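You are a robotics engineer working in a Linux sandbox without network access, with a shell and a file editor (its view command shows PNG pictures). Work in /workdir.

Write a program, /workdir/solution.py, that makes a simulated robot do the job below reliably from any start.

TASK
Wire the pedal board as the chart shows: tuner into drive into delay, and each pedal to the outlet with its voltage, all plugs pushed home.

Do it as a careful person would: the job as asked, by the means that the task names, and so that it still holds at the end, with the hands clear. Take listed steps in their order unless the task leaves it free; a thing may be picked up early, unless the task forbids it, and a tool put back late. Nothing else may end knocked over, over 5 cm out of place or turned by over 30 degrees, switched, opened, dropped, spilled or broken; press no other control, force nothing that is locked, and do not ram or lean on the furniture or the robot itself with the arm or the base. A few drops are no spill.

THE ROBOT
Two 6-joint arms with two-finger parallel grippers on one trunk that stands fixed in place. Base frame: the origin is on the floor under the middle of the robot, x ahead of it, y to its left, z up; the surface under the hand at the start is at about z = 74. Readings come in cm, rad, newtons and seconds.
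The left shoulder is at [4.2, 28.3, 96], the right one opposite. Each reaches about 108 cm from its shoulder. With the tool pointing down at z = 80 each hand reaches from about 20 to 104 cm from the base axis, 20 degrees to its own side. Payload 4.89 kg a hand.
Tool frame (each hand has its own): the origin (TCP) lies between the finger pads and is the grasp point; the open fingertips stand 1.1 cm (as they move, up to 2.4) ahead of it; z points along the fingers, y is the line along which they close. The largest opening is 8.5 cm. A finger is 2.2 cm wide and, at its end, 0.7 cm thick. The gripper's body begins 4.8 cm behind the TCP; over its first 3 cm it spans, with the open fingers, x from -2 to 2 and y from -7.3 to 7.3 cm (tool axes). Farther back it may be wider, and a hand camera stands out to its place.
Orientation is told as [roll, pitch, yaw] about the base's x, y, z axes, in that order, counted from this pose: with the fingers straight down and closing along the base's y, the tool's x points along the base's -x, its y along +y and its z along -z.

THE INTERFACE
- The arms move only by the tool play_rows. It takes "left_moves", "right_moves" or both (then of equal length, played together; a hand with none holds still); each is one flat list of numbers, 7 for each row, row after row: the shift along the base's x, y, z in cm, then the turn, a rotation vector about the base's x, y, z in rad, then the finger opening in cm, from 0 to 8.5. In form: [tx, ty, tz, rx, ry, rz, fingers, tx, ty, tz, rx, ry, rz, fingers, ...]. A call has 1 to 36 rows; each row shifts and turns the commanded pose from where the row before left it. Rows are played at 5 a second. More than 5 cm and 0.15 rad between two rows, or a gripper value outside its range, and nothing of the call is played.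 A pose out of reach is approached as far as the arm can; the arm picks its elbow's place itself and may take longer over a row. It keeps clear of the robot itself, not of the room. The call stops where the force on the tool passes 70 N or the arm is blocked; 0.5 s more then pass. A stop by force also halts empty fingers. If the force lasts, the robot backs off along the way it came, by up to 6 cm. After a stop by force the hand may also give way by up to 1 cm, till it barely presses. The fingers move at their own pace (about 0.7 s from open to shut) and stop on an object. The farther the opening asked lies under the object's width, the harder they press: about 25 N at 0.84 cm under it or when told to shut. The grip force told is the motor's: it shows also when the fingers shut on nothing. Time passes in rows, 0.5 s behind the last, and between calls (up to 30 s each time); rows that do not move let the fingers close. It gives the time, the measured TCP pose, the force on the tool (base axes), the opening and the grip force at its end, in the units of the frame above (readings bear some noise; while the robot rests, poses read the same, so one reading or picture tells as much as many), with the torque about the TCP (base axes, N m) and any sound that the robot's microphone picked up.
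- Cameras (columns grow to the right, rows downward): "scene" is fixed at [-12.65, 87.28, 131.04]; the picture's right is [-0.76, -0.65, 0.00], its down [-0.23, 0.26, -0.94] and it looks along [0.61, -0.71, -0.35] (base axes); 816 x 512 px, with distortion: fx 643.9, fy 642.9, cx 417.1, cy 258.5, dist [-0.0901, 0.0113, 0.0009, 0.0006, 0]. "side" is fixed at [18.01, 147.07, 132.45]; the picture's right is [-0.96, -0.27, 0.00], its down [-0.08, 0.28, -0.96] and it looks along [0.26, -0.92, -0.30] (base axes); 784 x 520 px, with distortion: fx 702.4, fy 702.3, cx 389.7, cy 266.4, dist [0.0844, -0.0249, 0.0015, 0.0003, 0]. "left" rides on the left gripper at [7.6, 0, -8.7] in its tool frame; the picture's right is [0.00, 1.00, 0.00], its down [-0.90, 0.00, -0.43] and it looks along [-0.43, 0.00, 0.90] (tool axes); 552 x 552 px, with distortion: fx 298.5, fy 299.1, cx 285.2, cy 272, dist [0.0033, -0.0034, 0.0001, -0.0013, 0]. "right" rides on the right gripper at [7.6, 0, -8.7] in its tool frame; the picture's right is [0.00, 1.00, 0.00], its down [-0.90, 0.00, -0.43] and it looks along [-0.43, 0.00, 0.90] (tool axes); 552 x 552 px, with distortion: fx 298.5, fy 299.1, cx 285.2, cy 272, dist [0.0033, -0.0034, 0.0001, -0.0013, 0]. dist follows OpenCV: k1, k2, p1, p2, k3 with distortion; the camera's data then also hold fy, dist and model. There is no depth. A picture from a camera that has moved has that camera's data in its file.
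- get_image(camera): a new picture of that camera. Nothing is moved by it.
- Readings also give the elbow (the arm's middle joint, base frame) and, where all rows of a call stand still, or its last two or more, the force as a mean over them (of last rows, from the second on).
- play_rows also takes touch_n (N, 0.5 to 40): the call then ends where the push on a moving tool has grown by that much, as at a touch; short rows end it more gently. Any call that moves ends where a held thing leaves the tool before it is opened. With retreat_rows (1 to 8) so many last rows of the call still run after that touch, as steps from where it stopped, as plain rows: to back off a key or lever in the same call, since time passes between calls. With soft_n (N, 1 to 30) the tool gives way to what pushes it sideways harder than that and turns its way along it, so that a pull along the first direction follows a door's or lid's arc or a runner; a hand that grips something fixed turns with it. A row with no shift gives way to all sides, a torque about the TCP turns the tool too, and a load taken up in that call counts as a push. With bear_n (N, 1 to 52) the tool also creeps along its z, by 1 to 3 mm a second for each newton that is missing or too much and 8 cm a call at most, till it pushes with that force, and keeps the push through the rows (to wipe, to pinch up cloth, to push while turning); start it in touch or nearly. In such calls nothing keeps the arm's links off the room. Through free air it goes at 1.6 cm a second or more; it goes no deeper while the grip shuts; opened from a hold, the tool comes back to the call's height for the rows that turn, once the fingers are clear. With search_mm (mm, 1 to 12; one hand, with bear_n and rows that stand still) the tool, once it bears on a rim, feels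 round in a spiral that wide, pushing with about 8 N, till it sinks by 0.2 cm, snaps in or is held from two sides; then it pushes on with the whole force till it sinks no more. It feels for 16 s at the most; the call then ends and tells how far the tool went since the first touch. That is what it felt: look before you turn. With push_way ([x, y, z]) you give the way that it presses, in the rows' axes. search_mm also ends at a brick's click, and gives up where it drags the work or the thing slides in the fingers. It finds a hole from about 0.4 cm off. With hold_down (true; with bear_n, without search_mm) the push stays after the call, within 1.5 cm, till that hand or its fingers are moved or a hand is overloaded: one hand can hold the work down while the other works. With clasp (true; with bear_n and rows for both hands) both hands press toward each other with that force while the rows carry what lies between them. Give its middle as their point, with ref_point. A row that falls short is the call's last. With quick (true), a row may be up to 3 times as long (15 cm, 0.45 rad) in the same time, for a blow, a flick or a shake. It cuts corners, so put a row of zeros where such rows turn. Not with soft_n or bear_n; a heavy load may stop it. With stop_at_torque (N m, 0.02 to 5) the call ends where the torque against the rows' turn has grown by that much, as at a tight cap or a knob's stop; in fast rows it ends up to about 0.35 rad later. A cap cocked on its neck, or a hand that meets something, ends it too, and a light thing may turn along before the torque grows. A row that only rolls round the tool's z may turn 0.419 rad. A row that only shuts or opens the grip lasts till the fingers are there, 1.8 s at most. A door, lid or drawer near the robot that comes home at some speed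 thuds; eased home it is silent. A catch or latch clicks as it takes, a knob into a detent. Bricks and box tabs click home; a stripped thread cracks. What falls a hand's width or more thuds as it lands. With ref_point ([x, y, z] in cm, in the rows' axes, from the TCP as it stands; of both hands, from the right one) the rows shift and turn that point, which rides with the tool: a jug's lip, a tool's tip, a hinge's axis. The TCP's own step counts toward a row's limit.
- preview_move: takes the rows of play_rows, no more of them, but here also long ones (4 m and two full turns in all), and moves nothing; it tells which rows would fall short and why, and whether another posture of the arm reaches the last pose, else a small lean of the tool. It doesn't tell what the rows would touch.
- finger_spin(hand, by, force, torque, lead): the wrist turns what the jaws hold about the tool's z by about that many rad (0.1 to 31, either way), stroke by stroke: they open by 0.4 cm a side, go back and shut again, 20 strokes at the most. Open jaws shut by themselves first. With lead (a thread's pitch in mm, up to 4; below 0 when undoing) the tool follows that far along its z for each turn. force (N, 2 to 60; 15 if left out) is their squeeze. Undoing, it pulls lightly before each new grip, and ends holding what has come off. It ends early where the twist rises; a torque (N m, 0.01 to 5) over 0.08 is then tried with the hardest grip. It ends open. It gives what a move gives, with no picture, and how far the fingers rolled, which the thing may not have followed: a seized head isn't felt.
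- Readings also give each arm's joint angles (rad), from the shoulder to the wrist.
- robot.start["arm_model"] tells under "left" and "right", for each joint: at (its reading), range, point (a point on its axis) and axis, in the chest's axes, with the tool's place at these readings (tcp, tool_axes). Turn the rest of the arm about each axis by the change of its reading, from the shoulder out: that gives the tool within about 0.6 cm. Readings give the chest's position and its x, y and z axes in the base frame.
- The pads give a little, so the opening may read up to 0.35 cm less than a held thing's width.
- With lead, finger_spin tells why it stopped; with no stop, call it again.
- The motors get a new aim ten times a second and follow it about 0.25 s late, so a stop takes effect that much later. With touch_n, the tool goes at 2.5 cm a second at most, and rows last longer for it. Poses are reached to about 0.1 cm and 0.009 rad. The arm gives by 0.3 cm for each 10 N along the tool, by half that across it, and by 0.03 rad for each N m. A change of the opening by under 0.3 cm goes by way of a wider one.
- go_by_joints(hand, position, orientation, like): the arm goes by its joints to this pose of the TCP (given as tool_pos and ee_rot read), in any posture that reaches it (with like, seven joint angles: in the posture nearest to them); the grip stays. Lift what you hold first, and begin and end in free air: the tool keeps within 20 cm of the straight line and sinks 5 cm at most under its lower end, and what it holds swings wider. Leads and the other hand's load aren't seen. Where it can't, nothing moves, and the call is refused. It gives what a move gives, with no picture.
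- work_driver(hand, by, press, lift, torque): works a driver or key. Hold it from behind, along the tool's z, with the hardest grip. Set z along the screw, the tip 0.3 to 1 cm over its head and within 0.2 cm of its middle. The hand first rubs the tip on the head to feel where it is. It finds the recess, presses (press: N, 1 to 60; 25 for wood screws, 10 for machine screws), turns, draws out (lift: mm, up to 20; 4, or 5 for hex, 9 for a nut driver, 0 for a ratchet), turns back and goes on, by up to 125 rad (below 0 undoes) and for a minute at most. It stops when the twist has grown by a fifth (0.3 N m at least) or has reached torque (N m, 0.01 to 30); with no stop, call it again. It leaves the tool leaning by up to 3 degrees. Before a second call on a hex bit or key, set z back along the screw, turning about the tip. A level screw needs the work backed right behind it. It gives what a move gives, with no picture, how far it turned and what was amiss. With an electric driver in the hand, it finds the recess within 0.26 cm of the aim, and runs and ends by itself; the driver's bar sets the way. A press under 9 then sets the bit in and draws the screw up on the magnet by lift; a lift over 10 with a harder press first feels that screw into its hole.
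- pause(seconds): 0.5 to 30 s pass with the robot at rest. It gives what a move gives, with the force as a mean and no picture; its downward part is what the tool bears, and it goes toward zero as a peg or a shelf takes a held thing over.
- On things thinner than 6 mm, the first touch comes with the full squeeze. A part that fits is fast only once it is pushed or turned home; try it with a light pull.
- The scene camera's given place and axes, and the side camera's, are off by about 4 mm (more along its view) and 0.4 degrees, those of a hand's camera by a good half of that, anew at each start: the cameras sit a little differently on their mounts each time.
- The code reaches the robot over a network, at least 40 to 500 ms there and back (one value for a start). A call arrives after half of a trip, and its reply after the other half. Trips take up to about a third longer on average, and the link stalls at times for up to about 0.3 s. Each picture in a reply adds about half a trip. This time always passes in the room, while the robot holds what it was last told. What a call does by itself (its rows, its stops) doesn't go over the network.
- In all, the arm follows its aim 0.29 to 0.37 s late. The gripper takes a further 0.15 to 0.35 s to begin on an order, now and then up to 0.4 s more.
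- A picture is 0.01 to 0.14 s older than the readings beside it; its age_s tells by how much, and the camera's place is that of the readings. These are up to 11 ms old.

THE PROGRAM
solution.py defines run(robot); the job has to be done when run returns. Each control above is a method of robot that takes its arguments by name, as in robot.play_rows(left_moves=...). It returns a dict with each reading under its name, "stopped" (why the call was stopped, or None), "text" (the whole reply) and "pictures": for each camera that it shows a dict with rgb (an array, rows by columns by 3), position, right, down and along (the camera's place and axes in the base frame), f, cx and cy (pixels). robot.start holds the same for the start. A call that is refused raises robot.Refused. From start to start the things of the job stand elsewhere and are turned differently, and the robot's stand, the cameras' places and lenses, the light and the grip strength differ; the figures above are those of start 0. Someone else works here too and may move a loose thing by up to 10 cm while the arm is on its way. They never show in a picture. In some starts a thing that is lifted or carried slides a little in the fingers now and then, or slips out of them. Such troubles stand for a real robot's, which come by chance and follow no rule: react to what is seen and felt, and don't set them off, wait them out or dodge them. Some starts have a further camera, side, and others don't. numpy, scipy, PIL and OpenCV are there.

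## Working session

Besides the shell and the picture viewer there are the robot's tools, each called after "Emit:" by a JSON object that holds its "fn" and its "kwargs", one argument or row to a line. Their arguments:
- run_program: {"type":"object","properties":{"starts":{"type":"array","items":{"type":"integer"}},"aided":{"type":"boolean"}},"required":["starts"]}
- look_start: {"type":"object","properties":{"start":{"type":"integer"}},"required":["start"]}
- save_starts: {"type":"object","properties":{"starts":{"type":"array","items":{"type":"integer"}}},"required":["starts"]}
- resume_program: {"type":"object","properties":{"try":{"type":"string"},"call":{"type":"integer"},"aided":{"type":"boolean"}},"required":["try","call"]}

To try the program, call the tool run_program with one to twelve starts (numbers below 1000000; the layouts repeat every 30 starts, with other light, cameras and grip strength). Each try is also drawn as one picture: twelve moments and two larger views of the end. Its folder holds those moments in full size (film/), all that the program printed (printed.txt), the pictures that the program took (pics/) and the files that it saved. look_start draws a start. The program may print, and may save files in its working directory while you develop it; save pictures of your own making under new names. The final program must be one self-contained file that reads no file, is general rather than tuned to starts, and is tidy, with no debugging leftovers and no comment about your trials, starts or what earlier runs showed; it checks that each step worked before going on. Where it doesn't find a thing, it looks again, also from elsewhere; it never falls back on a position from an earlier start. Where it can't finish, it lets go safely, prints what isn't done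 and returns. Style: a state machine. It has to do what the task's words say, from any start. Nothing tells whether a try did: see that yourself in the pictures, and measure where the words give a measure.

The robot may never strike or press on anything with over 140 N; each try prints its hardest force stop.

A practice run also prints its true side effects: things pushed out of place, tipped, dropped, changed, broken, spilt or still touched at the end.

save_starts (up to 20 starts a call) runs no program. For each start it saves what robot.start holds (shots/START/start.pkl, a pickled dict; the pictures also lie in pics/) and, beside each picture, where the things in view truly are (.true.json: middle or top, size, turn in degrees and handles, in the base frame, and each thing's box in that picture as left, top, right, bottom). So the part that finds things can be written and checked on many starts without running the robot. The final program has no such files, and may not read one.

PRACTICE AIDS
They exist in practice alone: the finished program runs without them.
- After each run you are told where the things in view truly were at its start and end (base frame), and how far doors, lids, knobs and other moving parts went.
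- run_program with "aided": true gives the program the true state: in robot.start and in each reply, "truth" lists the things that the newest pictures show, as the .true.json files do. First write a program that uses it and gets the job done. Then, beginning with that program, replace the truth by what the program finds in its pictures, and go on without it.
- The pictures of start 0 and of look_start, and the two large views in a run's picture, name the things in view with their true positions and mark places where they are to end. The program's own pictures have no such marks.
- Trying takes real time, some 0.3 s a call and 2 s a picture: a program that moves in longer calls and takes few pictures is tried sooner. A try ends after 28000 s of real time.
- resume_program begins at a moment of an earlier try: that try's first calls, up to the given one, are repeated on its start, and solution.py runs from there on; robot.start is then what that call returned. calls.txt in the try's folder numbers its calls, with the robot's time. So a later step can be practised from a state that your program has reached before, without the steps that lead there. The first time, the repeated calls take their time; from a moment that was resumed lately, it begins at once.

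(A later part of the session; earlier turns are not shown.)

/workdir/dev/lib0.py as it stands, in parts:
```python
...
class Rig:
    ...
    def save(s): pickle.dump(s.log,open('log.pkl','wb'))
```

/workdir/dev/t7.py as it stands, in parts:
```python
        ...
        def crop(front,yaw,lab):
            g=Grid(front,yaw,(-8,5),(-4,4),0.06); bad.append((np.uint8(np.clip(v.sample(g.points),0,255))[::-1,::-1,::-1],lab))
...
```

View /workdir/runs/032_start273/film.png

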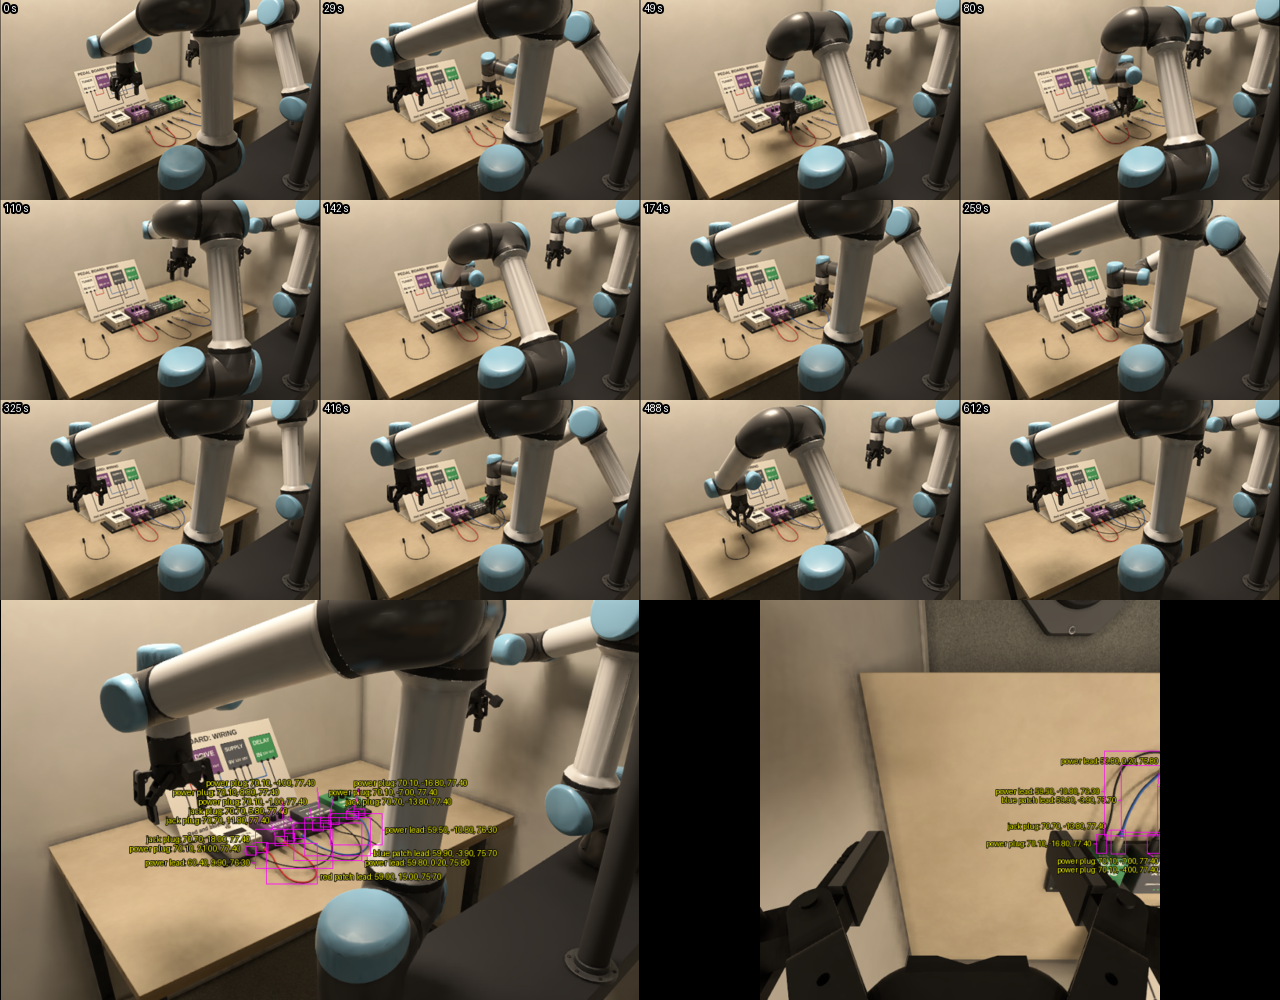

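```bash
cd /workdir && mkdir -p dev/sheets && cat > dev/sheet_final.py <<'EOF'
import sys, glob, os
from PIL import Image, ImageDraw
for run in sys.argv[1:]:
    fs = sorted(f for f in glob.glob(f'runs/{run}/pics/*.png') if not os.path.basename(f).startswith('000'))
    fs = fs[11:]
    S = 200; C = 9
    R = (len(fs) + C - 1) // C
    sheet = Image.new('RGB', (S * C, S * R))
    d = ImageDraw.Draw(sheet)
    for i, f in enumerate(fs):
        im = Image.open(f).convert('RGB').crop((76, 100, 476, 500)).resize((S, S), Image.LANCZOS)
        sheet.paste(im, (S * (i % C), S * (i // C)))
        d.text((S * (i % C) + 3, S * (i // C) + 3), os.path.basename(f)[:-4], fill=(255, 0, 0))
    sheet.save(f'dev/sheets/{run}.png')
    print(run, len(fs))
EOF
python3 dev/sheet_final.py 031_start261 032_start272 032_start268 030_start251
for r in runs/030_* runs/031_* runs/032_*; do echo "$r calls $(grep -c . $r/calls.txt) images $(grep -c get_image $r/calls.txt) lines $(grep -c . $r/printed.txt)"; done
```

```text
031_start261 44
032_start272 42
032_start268 40
030_start251 45
runs/030_start244 calls 200 images 47 lines 11
runs/030_start245 calls 215 images 50 lines 11
runs/030_start246 calls 201 images 47 lines 11
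runs/030_start247 calls 213 images 49 lines 11
runs/030_start248 calls 217 images 51 lines 11
runs/030_start249 calls 200 images 47 lines 11
runs/030_start250 calls 215 images 50 lines 11
runs/030_start251 calls 243 images 56 lines 13
runs/030_start252 calls 216 images 50 lines 11
runs/030_start253 calls 203 images 48 lines 11
runs/030_start254 calls 242 images 54 lines 11
runs/030_start255 calls 202 images 48 lines 11
runs/031_start256 calls 219 images 52 lines 11
runs/031_start257 calls 200 images 47 lines 11
runs/031_start258 calls 200 images 47 lines 11
runs/031_start259 calls 218 images 51 lines 11
runs/031_start260 calls 202 images 48 lines 11
runs/031_start261 calls 246 images 55 lines 11
runs/031_start262 calls 231 images 52 lines 11
runs/031_start263 calls 230 images 53 lines 11
runs/031_start264 calls 201 images 47 lines 11
runs/031_start265 calls 213 images 49 lines 11
runs/031_start266 calls 213 images 49 lines 11
runs/031_start267 calls 202 images 48 lines 11
runs/032_start268 calls 226 images 51 lines 11
runs/032_start269 calls 200 images 47 lines 11
runs/032_start270 calls 200 images 47 lines 11
runs/032_start271 calls 200 images 47 lines 11
runs/032_start272 calls 231 images 53 lines 11
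runs/032_start273 calls 216 images 52 lines 11
```

View /workdir/dev/sheets/031_start261.png

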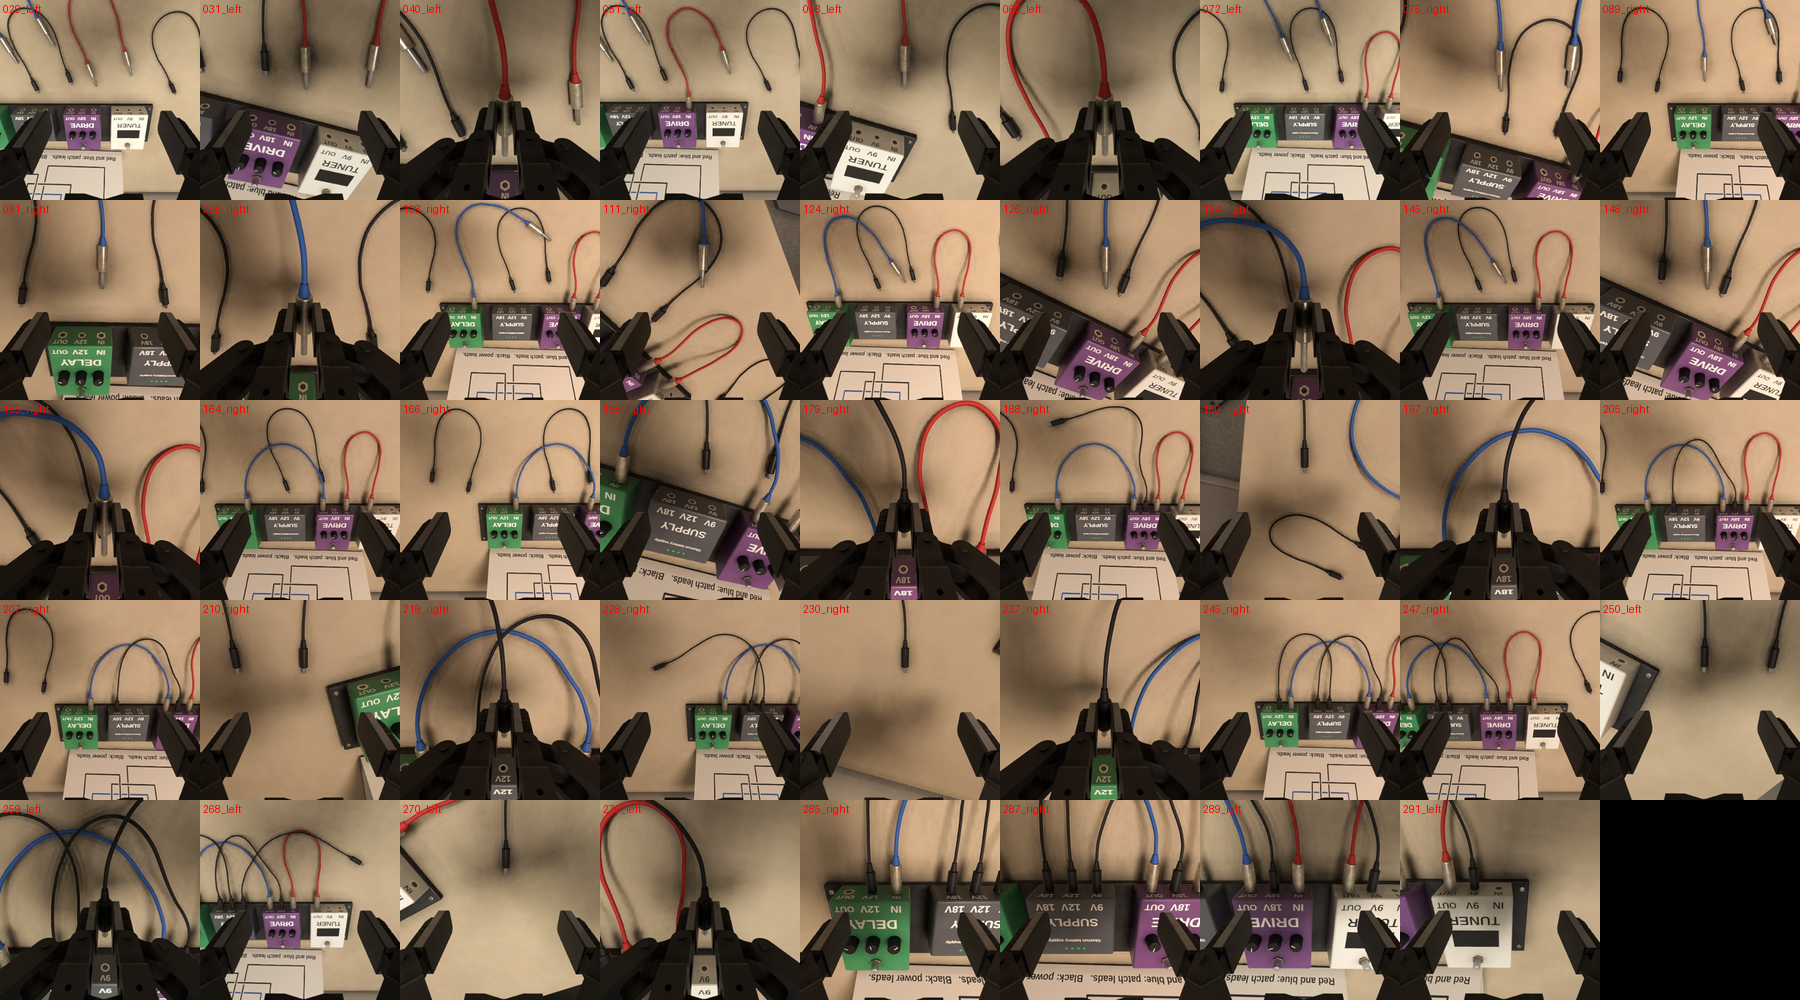

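View /workdir/dev/sheets/032_start272.png

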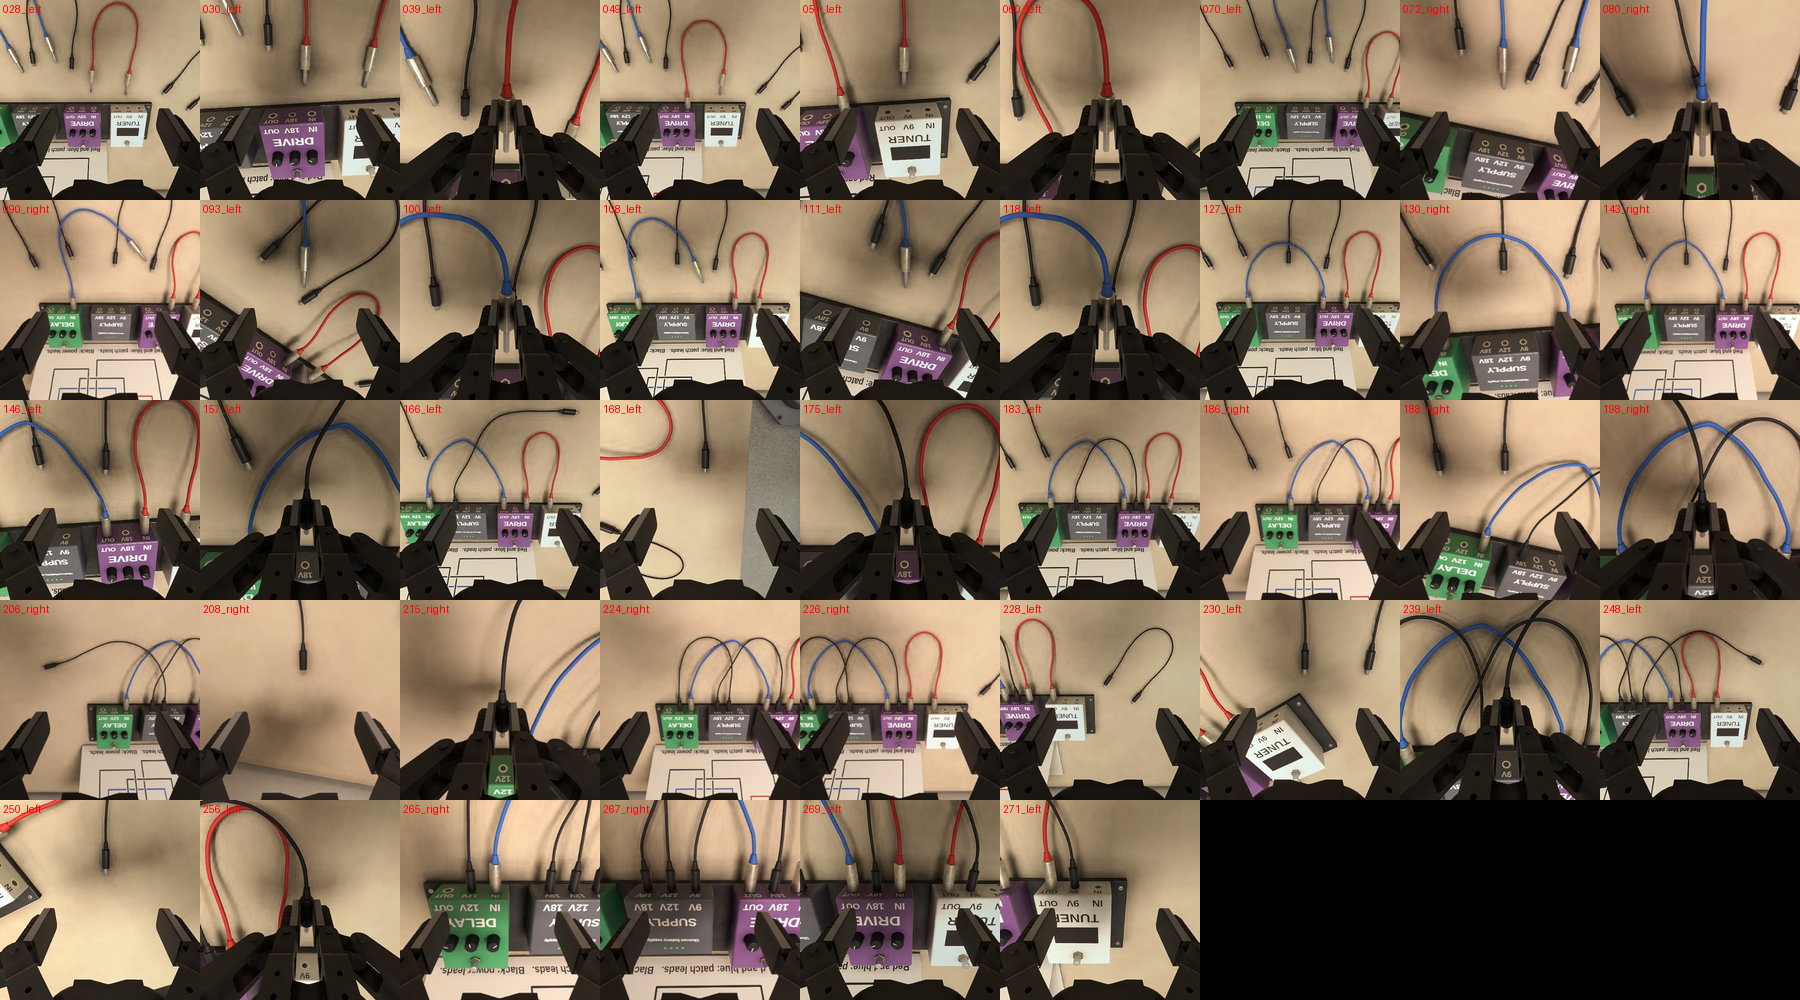

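View /workdir/dev/sheets/030_start251.png

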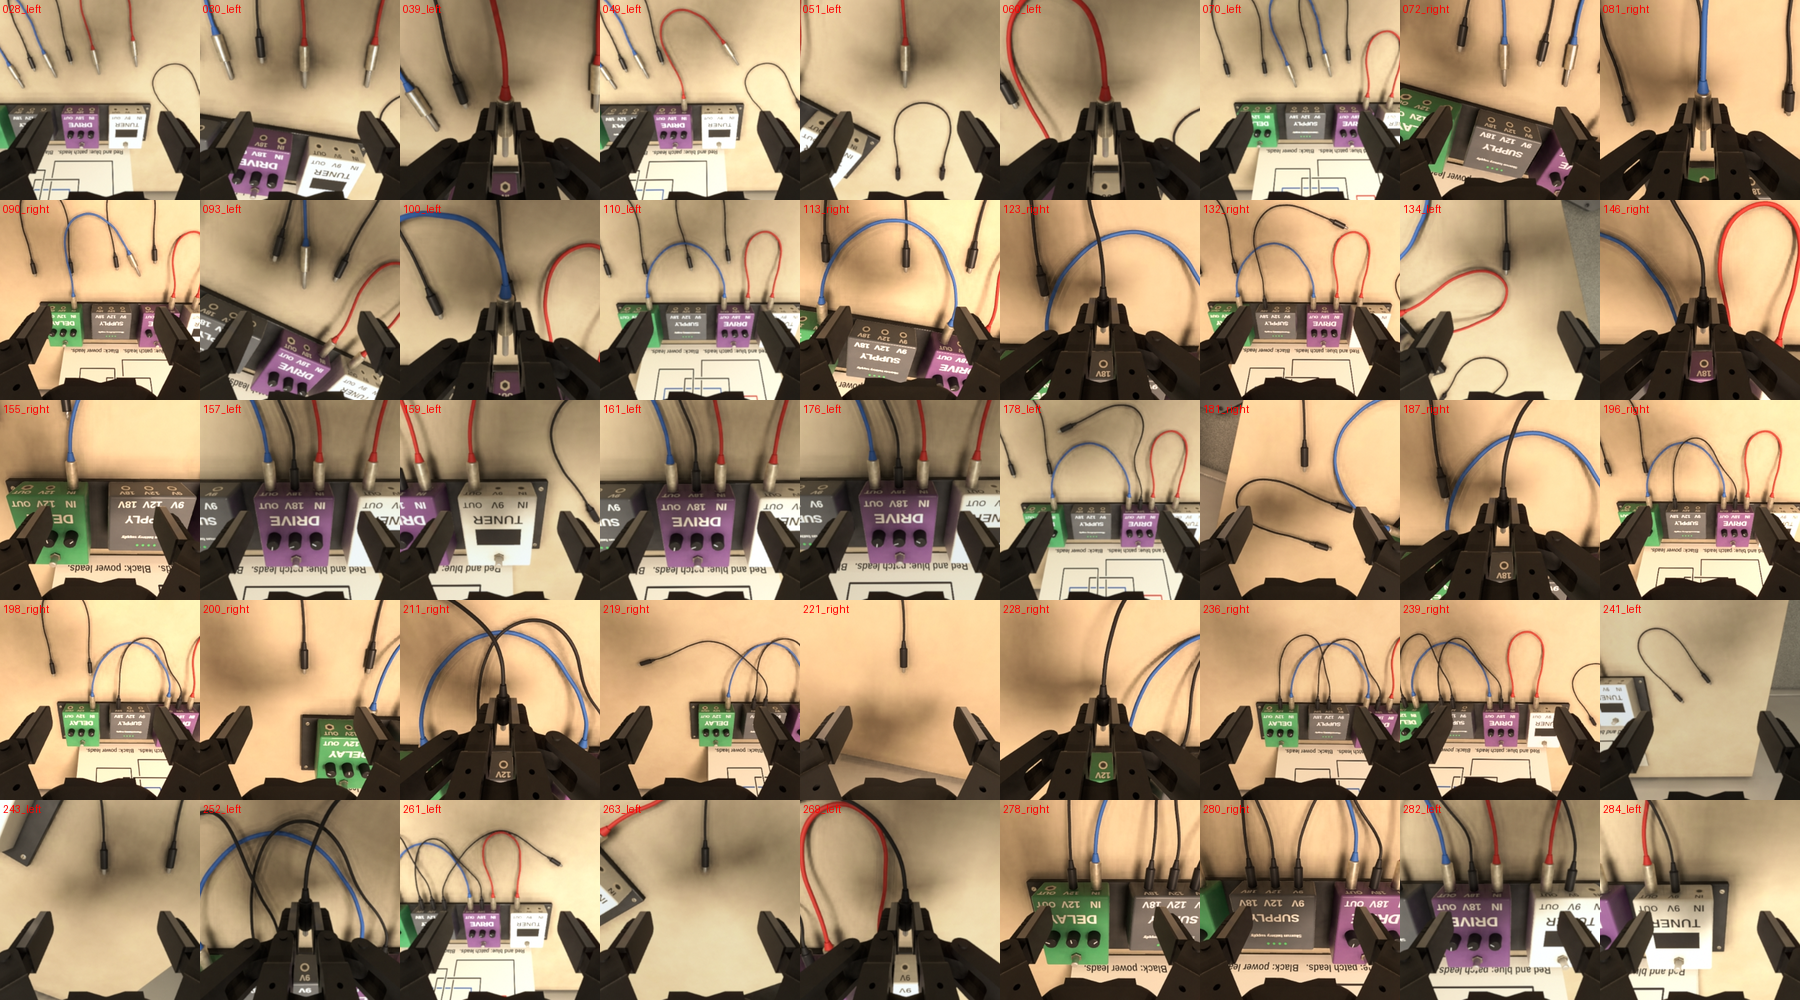

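```bash
cd /workdir && cat runs/030_start251/printed.txt; grep -n "^class \|^    def \|^def " solution.py | sed -n 1,200p
```

```text
drive in: home
tuner out: home
delay in: home
drive out: home
supply 18V: home
drive 18V: home
drive out: home
supply 18V: home
supply 12V: home
delay 12V: home
supply 9V: home
tuner 9V: home
All ten plugs are home.
55:class Shape:
71:    def tail(self):
75:    def opening(self):
78:    def width(self, along):
95:def heading(yaw):
99:def leftward(yaw):
103:def wrap(angle):
107:def turn(yaw, pitch=0.0):
111:def other_hand(hand):
115:def lattice(*spans):
120:def ramp(values, low, high):
124:def patch(along, across, step=0.2):
130:def laid_out(points, poses):
137:def backwards(cable):
141:def nearest(line, pose):
146:def peak_offset(three):
155:class View:
163:    def __init__(self, picture, tool, mount):
171:    def given_mount(picture, tool):
175:    def remounted(self, mount):
178:    def project(self, points):
191:    def sample(self, points, image=None, order=cv2.INTER_CUBIC):
197:    def sees(self, points):
206:class Grid:
209:    def __init__(self, origin, yaw, ahead, across, step):
216:    def cells(self, points):
222:    def read(self, image, points, outside=0.0):
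229:    def drawn(self, line, radius):
241:class Board:
247:    def table(self):
250:    def socket(self, name):
253:    def place(self, ahead, across, height):
257:    def local(self, points):
262:    def distance(self, points):
269:def spot_board(views):
291:def hole_pattern(radius):
296:def match_sockets(view, board):
318:def find_hole(view, board, name, reach):
340:def calibrate(shots, board, mounts):
345:    def unpack(values):
348:    def misses(values):
353:    def residuals(values):
380:class Plug:
388:    def shape(self):
391:    def at(self, along):
394:    def grip(self, along=None):
398:    def distance(self, points):
404:    def lies_near(self, other):
408:    def towed(self, hold, moves):
444:def shades_of(rgb, ground):
456:class Table:
459:    def __init__(self, view, board, filled, mistakes=()):
488:    def apparent(self, point):
493:    def likeness(self, colour, poses):
500:    def plugs(self, colour):
521:    def refined(self, colour, pose):
531:    def evidence(self, colour):
542:    def strands(self, colour, start, yaw, length):
568:    def strand(steps, index):
576:    def cable(self, plug, length):
580:    def links(self, plug, others):
594:    def pairings(self, ends):
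614:    def far_end(self, plug):
622:    def seated(self, socket):
628:    def joins(self, *sockets):
633:    def partner(self, socket, spare, expected):
664:    def leads(self, colour):
673:    def centred(self, colour, cable):
681:    def room(self, plug, cable, partner=None, thin=True):
704:    def clearance(self, room, poses, opening, shape=None):
713:    def hand_fits(self, poses):
722:    def hold(self, colour, cable, room):
731:    def can_grip(self, plug):
734:    def is_free(self, plug):
739:    def pinch(self, plug):
755:def outline(shape):
757:    def rim(along, radius, angles, normal):
770:def find_edge(view, front, yaw, edge, span):
782:def find_slip(view, front, yaw, shape):
788:def find_gap(view, board, name, colour):
805:class Pose:
810:    def shifted(self, shift):
813:    def at_height(self, z):
817:class Arms:
820:    def __init__(self, robot):
833:    def position(self, hand):
836:    def rotation(self, hand):
839:    def pose(self, hand):
843:    def width(self, hand):
846:    def force(self, hand):
849:    def slack(self, hand, pose):
856:    def look(self, hand):
860:    def listen(self, reply):
865:    def move(self, paths, openings=None, step=4.5, rest=0, **options):
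882:    def grip(self, hand, opening):
887:    def track(start, path, step):
898:    def rows(self, hand, track):
908:    def take_note(self, hand, goal, stopped):
951:class Choice:
965:    def merit(self):
969:def has_width(opening, width):
974:class Wiring:
985:    def __init__(self, robot):
1004:    def run(self):
1015:    def find_board(self):
1026:    def find_sockets(self):
1037:    def measure_sockets(self):
1056:    def choose(self):
1076:    def inspect(self):
1101:    def pluck(self):
1111:    def tow(self):
1130:    def grasp(self):
1139:    def lay_out(self):
1152:    def carry(self):
1172:    def insert(self):
1188:    def release(self):
1197:    def trace(self):
1209:    def verify(self):
1222:    def press(self):
1234:    def unplug(self):
1246:    def put_back(self):
1256:    def regrip(self):
1261:    def set_down(self):
1283:    def check(self):
1298:    def finish(self):
1312:    def next_lead(self):
1321:    def empty(self, lead):
1324:    def seated(self):
1328:    def may_lay_anew(self):
1332:    def count_as_home(self):
1340:    def reopen(self, socket):
1345:    def middle(self):
1349:    def search(self, thorough):
1366:    def first_plug(self, table):
1385:    def second_plug(self, table):
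1391:    def plan_laying(self, socket):
1414:    def find_hold(self, plug, cable):
1425:    def handier(self, pose):
1430:    def reach(self, hand, socket):
1435:    def best_hand(self, plug, socket):
1444:    def spot_merit(self, table, room, shape, grips):
1454:    def strain(self, places, length):
1461:    def slides(self, table, hold):
1472:    def over(self, pose, height):
1476:    def park(self, hand):
1479:    def bring(self, hand, pose):
1489:    def look_over(self, ahead, across, higher):
1497:    def look_closely(self, hand, pose):
1501:    def lower(self, pose, opening, height):
1508:    def drag(self, hold, goal):
1516:    def convey(self, path):
1525:    def lay_down(self, grip):
1532:    def grip_in_socket(self):
1540:    def let_go(self, opening):
1546:    def shut_on(self, width):
1550:    def holds_plug(self):
1553:    def at_socket(self, depth):
1560:    def depth(self):
1563:    def push(self):
1566:    def ease(self, lead):
1572:    def push_home(self):
1581:    def resists_pull(self):
1586:    def withdraw(self):
1592:    def gaps(self, sockets, limit):
1610:def run(robot):
```

```bash
cd /workdir && n=$(grep -n "^class " solution.py | tail -1 | cut -d: -f1); sed -n "${n},\$p" solution.py | head -c 29000
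```

```text
class Wiring:
    """The state machine: every state does one step, checks it, and returns the next state.

    Once:           find_board -> find_sockets -> measure_sockets
    For each plug:  choose -> inspect -> grasp -> lay_out (a loose power lead) -> carry -> insert -> release
    For each lead:  trace
    If need be:     pluck, tow (a hemmed-in plug), put_back (a snag), unplug (a tangle, a mix-up),
                    regrip, set_down (a poor grip), verify, press (no snap)
    At the end:     check -> finish
    """

    def __init__(self, robot):
        self.arms = Arms(robot)
        self.board = None
        self.hand = "left"
        self.socket_lookouts = iter(SOCKET_LOOKOUTS)
        self.filled = {}          # socket: the colour of the plug that is home in it
        self.traced = {}          # lead: whether it was found to join its two sockets
        # How often each remedy was used: for each lead, and for each socket.
        self.tries, self.relays, self.rewirings = (Counter() for _ in range(3))
        self.plucks, self.tows, self.regrips, self.presses, self.rechecks = (Counter() for _ in range(5))
        self.tugged = set()       # sockets whose cable may have been pulled
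        self.centres = {}         # lead: where along the board it was last seen
        self.expected = {}        # lead: how its second plug was left lying
        self.mistakes = []        # places where a closer look showed no plug
        self.lead = self.survey = self.choice = None
        self.drop = None          # how far the held plug's axis is under the TCP
        self.slip = 0.0           # how far it sits ahead of its usual place in the fingers
        self.fast = False         # whether the plug last pressed was held by its socket

    def run(self):
        state = self.find_board
        while state:
            try:
                state = state()
            except self.arms.robot.Refused as refusal:
                print(f"A move was refused in {state.__name__}: {refusal}")
                state = None if state == self.finish else self.finish

    # States: finding the board -----------------------------------------------------------------

    def find_board(self):
        """Look down with both hands for the coloured pedals."""
        for ahead, across, height in ((60, 20, 30), (50, 16, 38), (68, 30, 34)):
            self.arms.move({hand: [Pose(np.array([ahead, SIDE[hand] * across, TABLE_GUESS + height]))]
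                            for hand in HANDS}, dict.fromkeys(HANDS, OPEN))
            self.board = spot_board([self.arms.look(hand) for hand in HANDS])
            if self.board:
                return self.find_sockets
        print("The pedal board was not found.")
        return self.finish

    def find_sockets(self):
        """Look at the pedals' faces for the row of sockets."""
        for hand, distance, height in self.socket_lookouts:
            self.bring(hand, Pose(self.board.place(-distance, SIDE[hand] * 13, height), self.board.yaw, -0.7))
            board = match_sockets(self.arms.look(hand), self.board)
            if board:
                self.board = board
                return self.measure_sockets
        print("The sockets were not found.")
        return self.finish

    def measure_sockets(self):
        """View the sockets from several sides, to place them and the hand cameras exactly."""
        shots, given = [], self.arms.mounts
        for across in (13, 9):
            for hand in sorted(HANDS, key=lambda hand: hand != self.hand):
                for distance, height, yaw, pitch in ((9, 12, 0, -0.7), (1, 10.5, 0.8, -0.4), (1, 10.5, -0.8, -0.4),
                                                     (1, 10.5, 0, 0)):
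                    yaw += self.board.yaw
                    position = self.board.place(0, SIDE[hand] * across, height) - distance * heading(yaw)
                    self.bring(hand, Pose(position, yaw, pitch))
                    shots.append((hand, self.arms.look(hand)))
            board, mounts, good = calibrate(shots, self.board, given)
            if min(good.values()) >= 3:
                self.board, self.arms.mounts = board, mounts
                return self.choose
        return self.find_sockets

    # States: one plug --------------------------------------------------------------------------

    def choose(self):
        """Survey the table for the next plug."""
        self.lead = self.next_lead()
        if self.lead is None or self.arms.popped:
            return self.check
        if not self.empty(self.lead):
            return self.trace
        self.tries[self.lead] += 1
        if self.lead[0] == "black" and self.seated() and self.tows[self.empty(self.lead)[0]] >= MAX_TOWS:
            return self.unplug
        self.choice = self.search(thorough=self.tries[self.lead] % 3 == 0)
        if self.may_lay_anew() and self.choice.sure < 1:
            return self.unplug
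        if self.choice:
            return self.inspect if self.choice.plug.score else self.tow
        print(f"No plug was found for {' and '.join(self.empty(self.lead))}.")
        self.tries[self.lead] += MAX_TRIES // 3
        self.mistakes = []
        return self.choose

    def inspect(self):
        """Look at the chosen plug from close by: is it there, and does it lie free?"""
        plug, socket = self.choice.plug, self.choice.socket
        yaw = plug.yaw if abs(plug.yaw) < WRIST_TURN else wrap(plug.yaw + np.pi)
        close = self.look_closely(self.best_hand(plug, socket), [*plug.at(plug.shape.grip + 2)[:2], yaw])
        mark = plug.at(plug.shape.mark)
        near = [seen for seen in close.loose[plug.colour] if np.linalg.norm(seen.at(plug.shape.mark) - mark) < 2.5]
        seen = min(near, key=lambda seen: plug.distance(seen.at(plug.shape.mark)) - 4 * seen.score, default=None)
        if seen is None:
            self.mistakes.append(mark)
            return self.choose
        if seen.score > 0.75 and close.is_free(seen):
            self.choice.plug = seen
            return self.grasp
        if seen.score > 0.75 and seen.shape is JACK and self.plucks[socket] <= self.tows[socket] + 1:
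            self.choice.pinch = close.pinch(seen)
            if self.choice.pinch is not None:
                self.choice.plug = seen
                return self.pluck
        if seen.score > 0.68 and self.tows[socket] >= MAX_TOWS and close.can_grip(seen):
            self.tows[socket] -= 2
            self.choice.plug = seen
            return self.grasp
        return self.unplug if self.may_lay_anew() else self.tow

    def pluck(self):
        """Pick a hemmed-in jack up where there is room, with the fingertips just above the thin cables."""
        plug, along = self.choice.plug, self.choice.pinch
        self.plucks[self.choice.socket] += 1
        self.slip, width = plug.shape.grip - along, plug.shape.width(along)
        if self.lower(plug.grip(along), width + PLAY, 2 * BARREL.cable_radius) and self.shut_on(width):
            return self.set_down
        self.let_go(width + PLAY)
        return self.choose

    def tow(self):
        """Take a hemmed-in plug by its cable and slide it to a free place; the farther, the more often this failed."""
        survey, plug, cable = self.choice.table, self.choice.plug, self.choice.cable[:int(22 / TRACE_STEP)]
        self.tows[self.choice.socket] += 1
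        hold = self.find_hold(plug, cable)
        if hold is None:
            return self.choose
        room, moves = survey.room(plug, cable), self.slides(survey, hold)
        strain = self.strain(hold + moves, plug.shape.cable - 5 - TRACE_STEP * nearest(cable, hold))
        moves = moves[strain <= strain[~moves.any(axis=1)]]
        spots = [self.spot_merit(survey, room, plug.shape, grips) - self.strain(grips, LEASH)
                 for grips in plug.towed(hold, moves)]
        ploughed = sum(np.minimum(survey.clearance(room, hold + part * moves, 0.4), 0) for part in PARTS_OF_A_SLIDE)
        cost = max(0.16 - 0.06 * self.tows[self.choice.socket], -0.1)
        merit = (np.min(spots, axis=0) + 6 * ploughed
                 - cost * np.linalg.norm(moves[:, :2], axis=1) - 1.5 * np.abs(moves[:, 2]))
        self.drag(hold, hold + moves[np.argmax(merit)])
        return self.choose

    def grasp(self):
        """Close the fingers on the plug's body; their opening tells whether they have it."""
        plug = self.choice.plug
        if self.lower(plug.grip(), plug.shape.opening, 0.12) and self.shut_on(2 * plug.shape.radius):
            self.slip, self.drop = 0.0, self.arms.position(self.hand)[2] - plug.front[2]
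            return self.lay_out if plug.shape is BARREL and not self.seated() else self.carry
        self.let_go(plug.shape.opening)
        return self.choose

    def lay_out(self):
        """Lift a lead by the held plug until it hangs clear, and lay it straight over the other cables."""
        choice, start = self.choice, self.arms.aims[self.hand].at_height(self.board.table + CARRY_HEIGHT)
        _, choice.socket, landing, laying = max(map(self.plan_laying, self.lead[1:]), key=lambda plan: plan[0])
        choice.partner = landing
        ahead, across = self.board.local(start.position)
        top = Pose(self.board.place(np.clip(ahead, -18, -12), across, LAYING[0][1]), self.board.yaw, LAYING[0][2])
        if not self.convey([start, top, *laying]):
            return self.put_back
        for socket in self.lead[1:]:
            self.tows[socket] = 0
        return self.carry

    def carry(self):
        """Bring the plug in line with its socket, and see how it sits in the fingers."""
        arms, hand, shape = self.arms, self.hand, self.choice.plug.shape
        path = [arms.aims[hand].at_height(self.board.table + CARRY_HEIGHT)]
        ahead, across = self.board.local(path[0].position)
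        if ahead > -6 and abs(across) > PLATE_HALF_WIDTH - 2:
            path.append(path[0].shifted((-9 - ahead) * heading(self.board.yaw)))
        ready = self.reach(hand, self.choice.socket) > 0.7
        if ready:
            back = 10.5 if shape is BARREL else 14.5
            path.append(Pose(self.board.place(-back, SOCKETS[self.choice.socket], CARRY_HEIGHT), self.board.yaw))
        if not self.convey(path):
            return self.put_back
        if not (ready and self.holds_plug()):
            return self.set_down
        front = arms.position(hand) - shape.grip * heading(self.board.yaw) - self.drop * UP
        slip, skew = find_slip(arms.look(hand), front, self.board.yaw, shape)
        self.slip = np.clip(slip, -0.5, 0.5)
        return self.insert if max(abs(slip), skew) < SLIP * (1 + self.regrips[self.choice.socket]) else self.regrip

    def insert(self):
        """Feel for the hole with the tip, then push the plug home."""
        arms, hand, socket = self.arms, self.hand, self.choice.socket
        arms.snapped, self.presses[socket] = False, 0
        self.traced.pop(self.lead, None)
        self.drop += AIM_OFFSETS[self.regrips[socket] % len(AIM_OFFSETS)]
        before = self.at_socket(-1.3)
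        if arms.move({hand: [before.at_height(self.board.table + CARRY_HEIGHT), before]}, step=2.0):
            arms.move({hand: [self.at_socket(0.5)]}, step=0.4, rest=2)
            if self.holds_plug() and self.push() < self.choice.plug.shape.entry_force:
                self.push_home()
                if arms.snapped or self.resists_pull():
                    return self.release
        self.withdraw()
        return self.regrip

    def release(self):
        """Let go of the plug in its socket; it is home if it snapped in."""
        self.ease(0.1)
        self.let_go(self.choice.plug.shape.opening + 0.1)
        if not self.arms.snapped:
            return self.verify
        self.count_as_home()
        return self.choose

    def trace(self):
        """Follow a lead from socket to socket, unless there is no other that it could be mixed up with."""
        lead = self.lead
        others = [other for other in CHART if other != lead and other[0] == lead[0] and not self.traced.get(other)]
        surveys = (self.look_over(ahead, self.middle() + aside, higher)
                   for ahead, aside, higher in LOOKOUTS if abs(aside) < 10)
        self.traced[lead] = not others or any(survey.joins(*lead[1:]) for survey in surveys)
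        if self.traced[lead] or self.rewirings[lead] >= MAX_REWIRINGS:
            return self.choose
        self.rewirings[lead] += 1
        return self.unplug

    def verify(self):
        """Look at a plug that gave no snap. It is home once it was pressed and shows no gap."""
        plug, socket = self.choice.plug, self.choice.socket
        gap = self.gaps([socket], HOME_GAP)[socket]
        if self.presses[socket] and (self.fast if gap is None else gap < HOME_GAP):
            self.count_as_home()
            return self.choose
        if self.presses[socket] > (0 if gap is None else MAX_PRESSES):
            return self.choose
        plug.front = self.board.socket(socket) - max(gap or 0.0, 0.0) * heading(self.board.yaw)
        plug.yaw = self.board.yaw
        return self.press

    def press(self):
        """Grip a plug anew in its socket and push it home; take it out if it is loose or won't go home."""
        socket = self.choice.socket
        self.presses[socket] += 1
        self.fast = self.grip_in_socket() and self.presses[socket] <= MAX_PRESSES and self.resists_pull()
        if self.fast:
            self.push_home()
        elif self.holds_plug():
            self.withdraw()
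            return self.regrip
        return self.release

    def unplug(self):
        """Take a power plug out again, to lay its lead out anew. Of two that are mixed up, the first is set down."""
        socket = self.seated()
        self.choice = self.reopen(socket)
        self.relays[self.lead] += not self.seated()
        for name in self.lead[1:]:
            self.presses[name], self.tows[name] = 0, MAX_TOWS if self.seated() else 0
        if not (self.grip_in_socket() and self.holds_plug()):
            return self.release
        self.withdraw()
        return self.set_down if self.seated() else self.lay_out

    def put_back(self):
        """A move with a plug was stopped: unless the plug has slipped out, return it to where it lay."""
        plug = self.choice.plug
        if self.arms.grip(self.hand, 0) > 0.12:
            self.tows[self.choice.socket] = MAX_TOWS
            ahead, across = self.board.local(plug.grip())
            self.lay_down([*self.board.place(min(ahead, -8), across, 0)[:2], plug.yaw])
        self.let_go(plug.shape.opening + 0.4)
        return self.choose

    def regrip(self):
        """The plug sits askew in the fingers or didn't go in: it is to be tried again with a new grip."""
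        self.regrips[self.choice.socket] += 1
        return self.set_down

    def set_down(self):
        """Lay the held plug on a free place in front of its socket, to be gripped anew."""
        table, plug, socket = self.choice.table, self.choice.plug, self.choice.socket
        spots = lattice(np.arange(-22.0, -7), SOCKETS[socket] + np.arange(-24.0, 25), [0.0])
        places = self.board.place(spots[:, :1], spots[:, 1:2], 0.0)
        grips = np.column_stack([places[:, :2], np.full(len(places), self.board.yaw)])
        inserter = max(HANDS, key=lambda hand: self.reach(hand, socket))
        room = table.room(plug, table.cable(plug, 15))
        landings = grips + self.slip * heading(self.board.yaw)
        merit = (self.spot_merit(table, room, plug.shape, landings) - self.strain(landings, LEASH)
                 - 0.08 * np.hypot(spots[:, 0] + 11, spots[:, 1] - SOCKETS[socket])
                 - [9 * (self.arms.slack(inserter, self.over(grip, CARRY_HEIGHT)) < 2) for grip in grips])
        grip = grips[np.argmax(merit)]
        if not (self.convey([self.arms.aims[self.hand].at_height(self.board.table + CARRY_HEIGHT)])
                and self.lay_down(grip)):
            return self.put_back
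        self.let_go(plug.shape.opening + 0.4)
        self.centres[self.lead] = (SOCKETS[socket] + self.board.local(grip)[1]) / 2
        return self.choose

    # States: the end ---------------------------------------------------------------------------

    def check(self):
        """Look at all seated plugs once more, and go back to any that may be out or not home."""
        self.arms.popped = False
        gaps = self.gaps(self.filled, np.inf)
        for socket in sorted(gaps, key=lambda socket: gaps[socket] is not None):
            suspect = gaps[socket] is None or gaps[socket] > SUSPECT_GAP or socket in self.tugged
            if suspect and self.rechecks[socket] < MAX_PRESSES:
                self.rechecks[socket] += 1
                self.tugged.discard(socket)
                self.presses[socket] = 0
                self.lead = next(lead for lead in CHART if socket in lead)
                self.choice = self.reopen(socket)
                return self.verify
        return self.choose if self.next_lead() else self.finish

    def finish(self):
        """Tell what isn't done, put down whatever is held, and move both hands clear."""
        missing = [name for lead in CHART for name in self.empty(lead)]
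        print("Not done: no plug is home in " + ", ".join(missing) + "." if missing else "All ten plugs are home.")
        for lead in CHART:
            if not self.empty(lead) and not self.traced.get(lead):
                print(f"Not sure: no cable could be followed from {lead[1]} to {lead[2]}.")
        if self.choice and self.arms.openings[self.hand] == 0:
            self.put_back()
        if self.board:
            self.arms.move({hand: [self.park(hand)] for hand in HANDS}, dict.fromkeys(HANDS, OPEN))

    # Choosing ----------------------------------------------------------------------------------

    def next_lead(self):
        """The first lead that isn't done, or None. One that keeps failing waits for those of other colours."""
        firsts = {}
        for lead in CHART:
            if self.empty(lead) or lead not in self.traced:
                firsts.setdefault(lead[0], lead)
        return min((lead for lead in firsts.values() if self.tries[lead] < MAX_TRIES or not self.empty(lead)),
                   key=lambda lead: self.tries[lead] > MAX_TRIES // 2, default=None)

    def empty(self, lead):
        return [name for name in lead[1:] if name not in self.filled]

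    def seated(self):
        """The socket of the present lead that holds its plug, if any."""
        return next((name for name in self.lead[1:] if name in self.filled), None)

    def may_lay_anew(self):
        """Whether the present lead is a power lead with one plug in that wasn't laid out too often already."""
        return self.lead[0] == "black" and self.seated() and self.relays[self.lead] < MAX_RELAYS

    def count_as_home(self):
        """Note that the chosen plug is home, and where its lead is to be looked for."""
        socket, partner = self.choice.socket, self.choice.partner
        self.filled[socket], self.expected[self.lead] = self.choice.plug.colour, partner
        if partner:
            self.centres[self.lead] = (SOCKETS[socket] + self.board.local(partner.front)[1]) / 2
        print(f"{socket}: home")

    def reopen(self, socket):
        """No longer count the plug in a socket as home, and choose it."""
        plug = Plug(self.filled.pop(socket), self.board.socket(socket), self.board.yaw)
        return Choice(plug, socket, table=self.survey)

    def middle(self):
        """The place along the board between the present lead's sockets."""
        return np.mean([SOCKETS[name] for name in self.lead[1:]])

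    def search(self, thorough):
        """Survey from one lookout after another until the next plug is sure. The best choice, or None."""
        centre, outward = self.centres.get(self.lead, self.middle()), np.sign(self.middle())
        lookouts = [(ahead, centre + outward * aside, higher) for ahead, aside, higher in LOOKOUTS]
        best, visited = None, []
        while lookouts and not (best and (best.sure >= 1 or len(visited) >= 4 and not thorough)):
            ahead, across, higher = lookouts.pop(0)
            visited.append((ahead, across))
            survey = self.look_over(ahead, across, higher)
            choice = self.second_plug(survey) if self.seated() else self.first_plug(survey)
            if choice and (not best or choice.merit > best.merit):
                best, self.centres[self.lead] = choice, across
                ahead, across = self.board.local(choice.plug.front)
                if choice.plug.score and np.linalg.norm(np.array(visited) - [ahead - 9, across], axis=1).min() > 7:
                    lookouts.insert(0, (ahead - 9, across, 0))
        return best

    def first_plug(self, table):
        """Of the nearest lead, the plug that is easier to take and need not cross over the other."""
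        def across(plug):
            return self.board.local(plug.front)[1]

        def ease(pair, end):
            spread = (SOCKETS[sockets[end]] - across(pair[1 - end])) * (1, -1)[end]
            weight = 0.2 if colour == "black" else 1.0
            return weight * np.clip(spread, -15, 15) + 12 * table.is_free(pair[end]) - 6 * self.tows[sockets[end]]

        def choice(pair):
            end = max((end for end in (0, 1) if pair[end].score), key=lambda end: ease(pair, end))
            sure = np.interp(min(plug.score for plug in pair), [0.0, 0.65], [0.3, 1.0])
            offset = abs(np.mean([across(plug) for plug in pair]) - self.middle())
            return Choice(pair[end], sockets[end], sure, table, table.cable(pair[end], 22), pair[1 - end], offset)

        colour, *sockets = self.lead
        return max(map(choice, table.leads(colour)), key=lambda choice: choice.merit, default=None)

    def second_plug(self, table):
        """The loose plug of the lead whose other plug is home."""
        spare = sum(lead[0] == self.lead[0] and len(self.empty(lead)) == 2 for lead in CHART)
        plug, cable, sure = table.partner(self.seated(), spare, self.expected.get(self.lead))
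        return Choice(plug, self.empty(self.lead)[0], sure, table, cable)

    def plan_laying(self, socket):
        """How best to lay out the held lead for this socket: the merit, the socket, the other plug, the path."""
        board, table, plug = self.board, self.choice.table, self.choice.plug
        side = np.sign(self.middle() - SOCKETS[socket])
        room = table.room(plug, table.cable(plug, plug.shape.cable), partner=self.choice.partner)
        strangers = [other for other in table.loose[plug.colour] if other.score > 0.75
                     and not any(own and own.distance(other.front) < 1 for own in (plug, self.choice.partner))]
        plans = []
        for ahead, away in lattice(np.arange(-24.0, -10), np.arange(18.0, 33)):
            across = SOCKETS[socket] + side * away
            path = [Pose(board.place(ahead + OVERHANG, across - side * back, height), board.yaw, pitch)
                    for back, height, pitch in LAYING]
            landing = Plug(plug.colour, board.place(ahead, across, plug.shape.radius), board.yaw + side * np.pi / 2)
            rooms = np.minimum(table.grid.read(room, landing.at(SCATTER[:, None])), 4.0)
            free = (np.average(rooms, weights=np.exp(-(SCATTER + 2) ** 2 / 32)) + 0.3 * min(rooms.min(), 3.0)
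                    - sum(0.3 * max(9 - landing.distance(other.front), 0) for other in strangers))
            slack = min(self.arms.slack(self.hand, pose) for pose in path)
            towards_idle_hand = max(-SIDE[self.hand] * board.local(pose.position)[1] for pose in path)
            merit = (free + 0.04 * away - 0.15 * max(-20 - ahead, 0) - 0.5 * max(np.hypot(away, ahead + 4) - 33, 0)
                     - max(1 - slack, towards_idle_hand - 24, 0) - 9 * (self.reach(self.hand, socket) < 0.7))
            plans.append((merit, socket, landing, path))
        return max(plans, key=lambda plan: plan[0])

    def find_hold(self, plug, cable):
        """A free place on a plug's cable, near the plug and checked from close by; or None."""
        survey = self.choice.table
        hold = survey.hold(plug.colour, cable[2:], survey.room(plug, cable))
        if hold is None:
            return None
        lookout = [*(hold[:2] + 4 * heading(hold[2])[:2]), hold[2]]
        close = self.look_closely(self.handier(self.over(lookout, INSPECT_HEIGHT)), lookout)
        cable = close.centred(plug.colour, cable)
        return close.hold(plug.colour, cable[2:], close.room(plug, cable))

    def handier(self, pose):
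        """The hand for a pose: the one in use, unless the other reaches it much better."""
        slacks = {hand: self.arms.slack(hand, pose) for hand in HANDS}
        return max(HANDS, key=lambda hand: slacks[hand] + 8 * (hand == self.hand and slacks[hand] > 4))

    def reach(self, hand, socket):
        """How much farther the arm could stretch when it puts a plug into this socket."""
        return min(self.arms.slack(hand, Pose(self.board.place(ahead, SOCKETS[socket], height)))
                   for ahead, height in ((-0.8, SOCKET_HEIGHT + 2), (-2.0, CARRY_HEIGHT)))

    def best_hand(self, plug, socket):
        """The hand that reaches both a plug and its socket best."""
        def merit(hand):
            to_plug = self.arms.slack(hand, self.over(plug.grip(), CARRY_HEIGHT))
            slack = min(to_plug, self.reach(hand, socket))
            return slack + 6 * (hand == self.hand and slack > 4) - 50 * (to_plug < 0.7)

        return max(HANDS, key=merit)

    def spot_merit(self, table, room, shape, grips):
        """How good a place each of `grips` is for a plug: free, in reach, and facing ahead."""
        behind = np.column_stack([laid_out(np.array([[shape.tail - shape.grip - 2, 0]]), grips)[:, 0], grips[:, 2]])
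        merit = 3 * np.minimum(table.clearance(room, grips, shape.opening, shape), 1.2)
        merit += np.clip(table.clearance(room, behind, 0.0), -1, 0.5)
        merit -= 2 * np.maximum(np.abs(grips[:, 2]) - 1.6, 0)
        merit -= np.maximum(5 - TABLE_FRONT - self.board.local(grips)[0], 0)
        merit -= [9 * (self.arms.slack(self.hand, self.over(grip, CARRY_HEIGHT)) < 1.5) for grip in grips]
        return merit

    def strain(self, places, length):
        """By how much places lie farther than `length` from the present lead's seated plug."""
        if not self.seated():
            return np.zeros(len(places))
        tail = self.board.socket(self.seated()) + SHAPES[self.lead[0]].tail * heading(self.board.yaw)
        return np.maximum(np.linalg.norm(places[:, :2] - tail[:2], axis=1) - length, 0)

    def slides(self, table, hold):
        """The shifts and turns that the hand can make along the table from `hold`."""
        moves = lattice(np.arange(-12.0, 13), np.arange(-12.0, 13), np.arange(-3, 4) * 0.35)
        possible = np.abs(hold[2] + moves[:, 2]) < WRIST_TURN
        for part in PARTS_OF_A_SLIDE:
            possible &= table.hand_fits(hold + part * moves)
        possible &= [self.arms.slack(self.hand, self.over(hold + move, FINGER_LENGTH)) > 1 for move in moves]
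        return moves[possible | ~moves.any(axis=1)]

    # Moving ------------------------------------------------------------------------------------

    def over(self, pose, height):
        """The hand over a place (x, y, yaw), with its TCP at a height over the table."""
        return Pose(np.array([pose[0], pose[1], self.board.table + height]), pose[2])

    def park(self, hand):
        return Pose(self.board.place(-20, SIDE[hand] * 44, SURVEY_HEIGHT), self.board.yaw)

    def bring(self, hand, pose):
        """Take an open hand to a pose, and the other one out of its way."""
        idle, self.hand = other_hand(hand), hand
        paths = {hand: [pose]}
        if np.linalg.norm(self.arms.position(idle) - self.park(idle).position) > 4:
            paths[idle] = [self.park(idle)]
        if not self.arms.move(paths, {hand: OPEN}) and idle in paths:
            self.arms.move({idle: paths[idle]})
            self.arms.move({hand: [pose]})

    def look_over(self, ahead, across, higher):
        """Survey the table from a lookout."""
        hand = self.hand if SIDE[self.hand] * across > -8 else other_hand(self.hand)
        place = self.board.place(np.clip(ahead, -22, -4), np.clip(across, -42, 42), SURVEY_HEIGHT + higher)
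        self.bring(hand, Pose(place, self.board.yaw))
        self.survey = Table(self.arms.look(hand), self.board, self.filled, self.mistakes)
        return self.survey

    def look_closely(self, hand, pose):
        self.bring(hand, self.over(pose, INSPECT_HEIGHT))
        return Table(self.arms.look(hand), self.board, self.filled)

    def lower(self, pose, opening, height):
        """Go down until the fingertips are at a height over the table. True unless they are blocked."""
        arms, hand, goal = self.arms, self.hand, self.over(p
```

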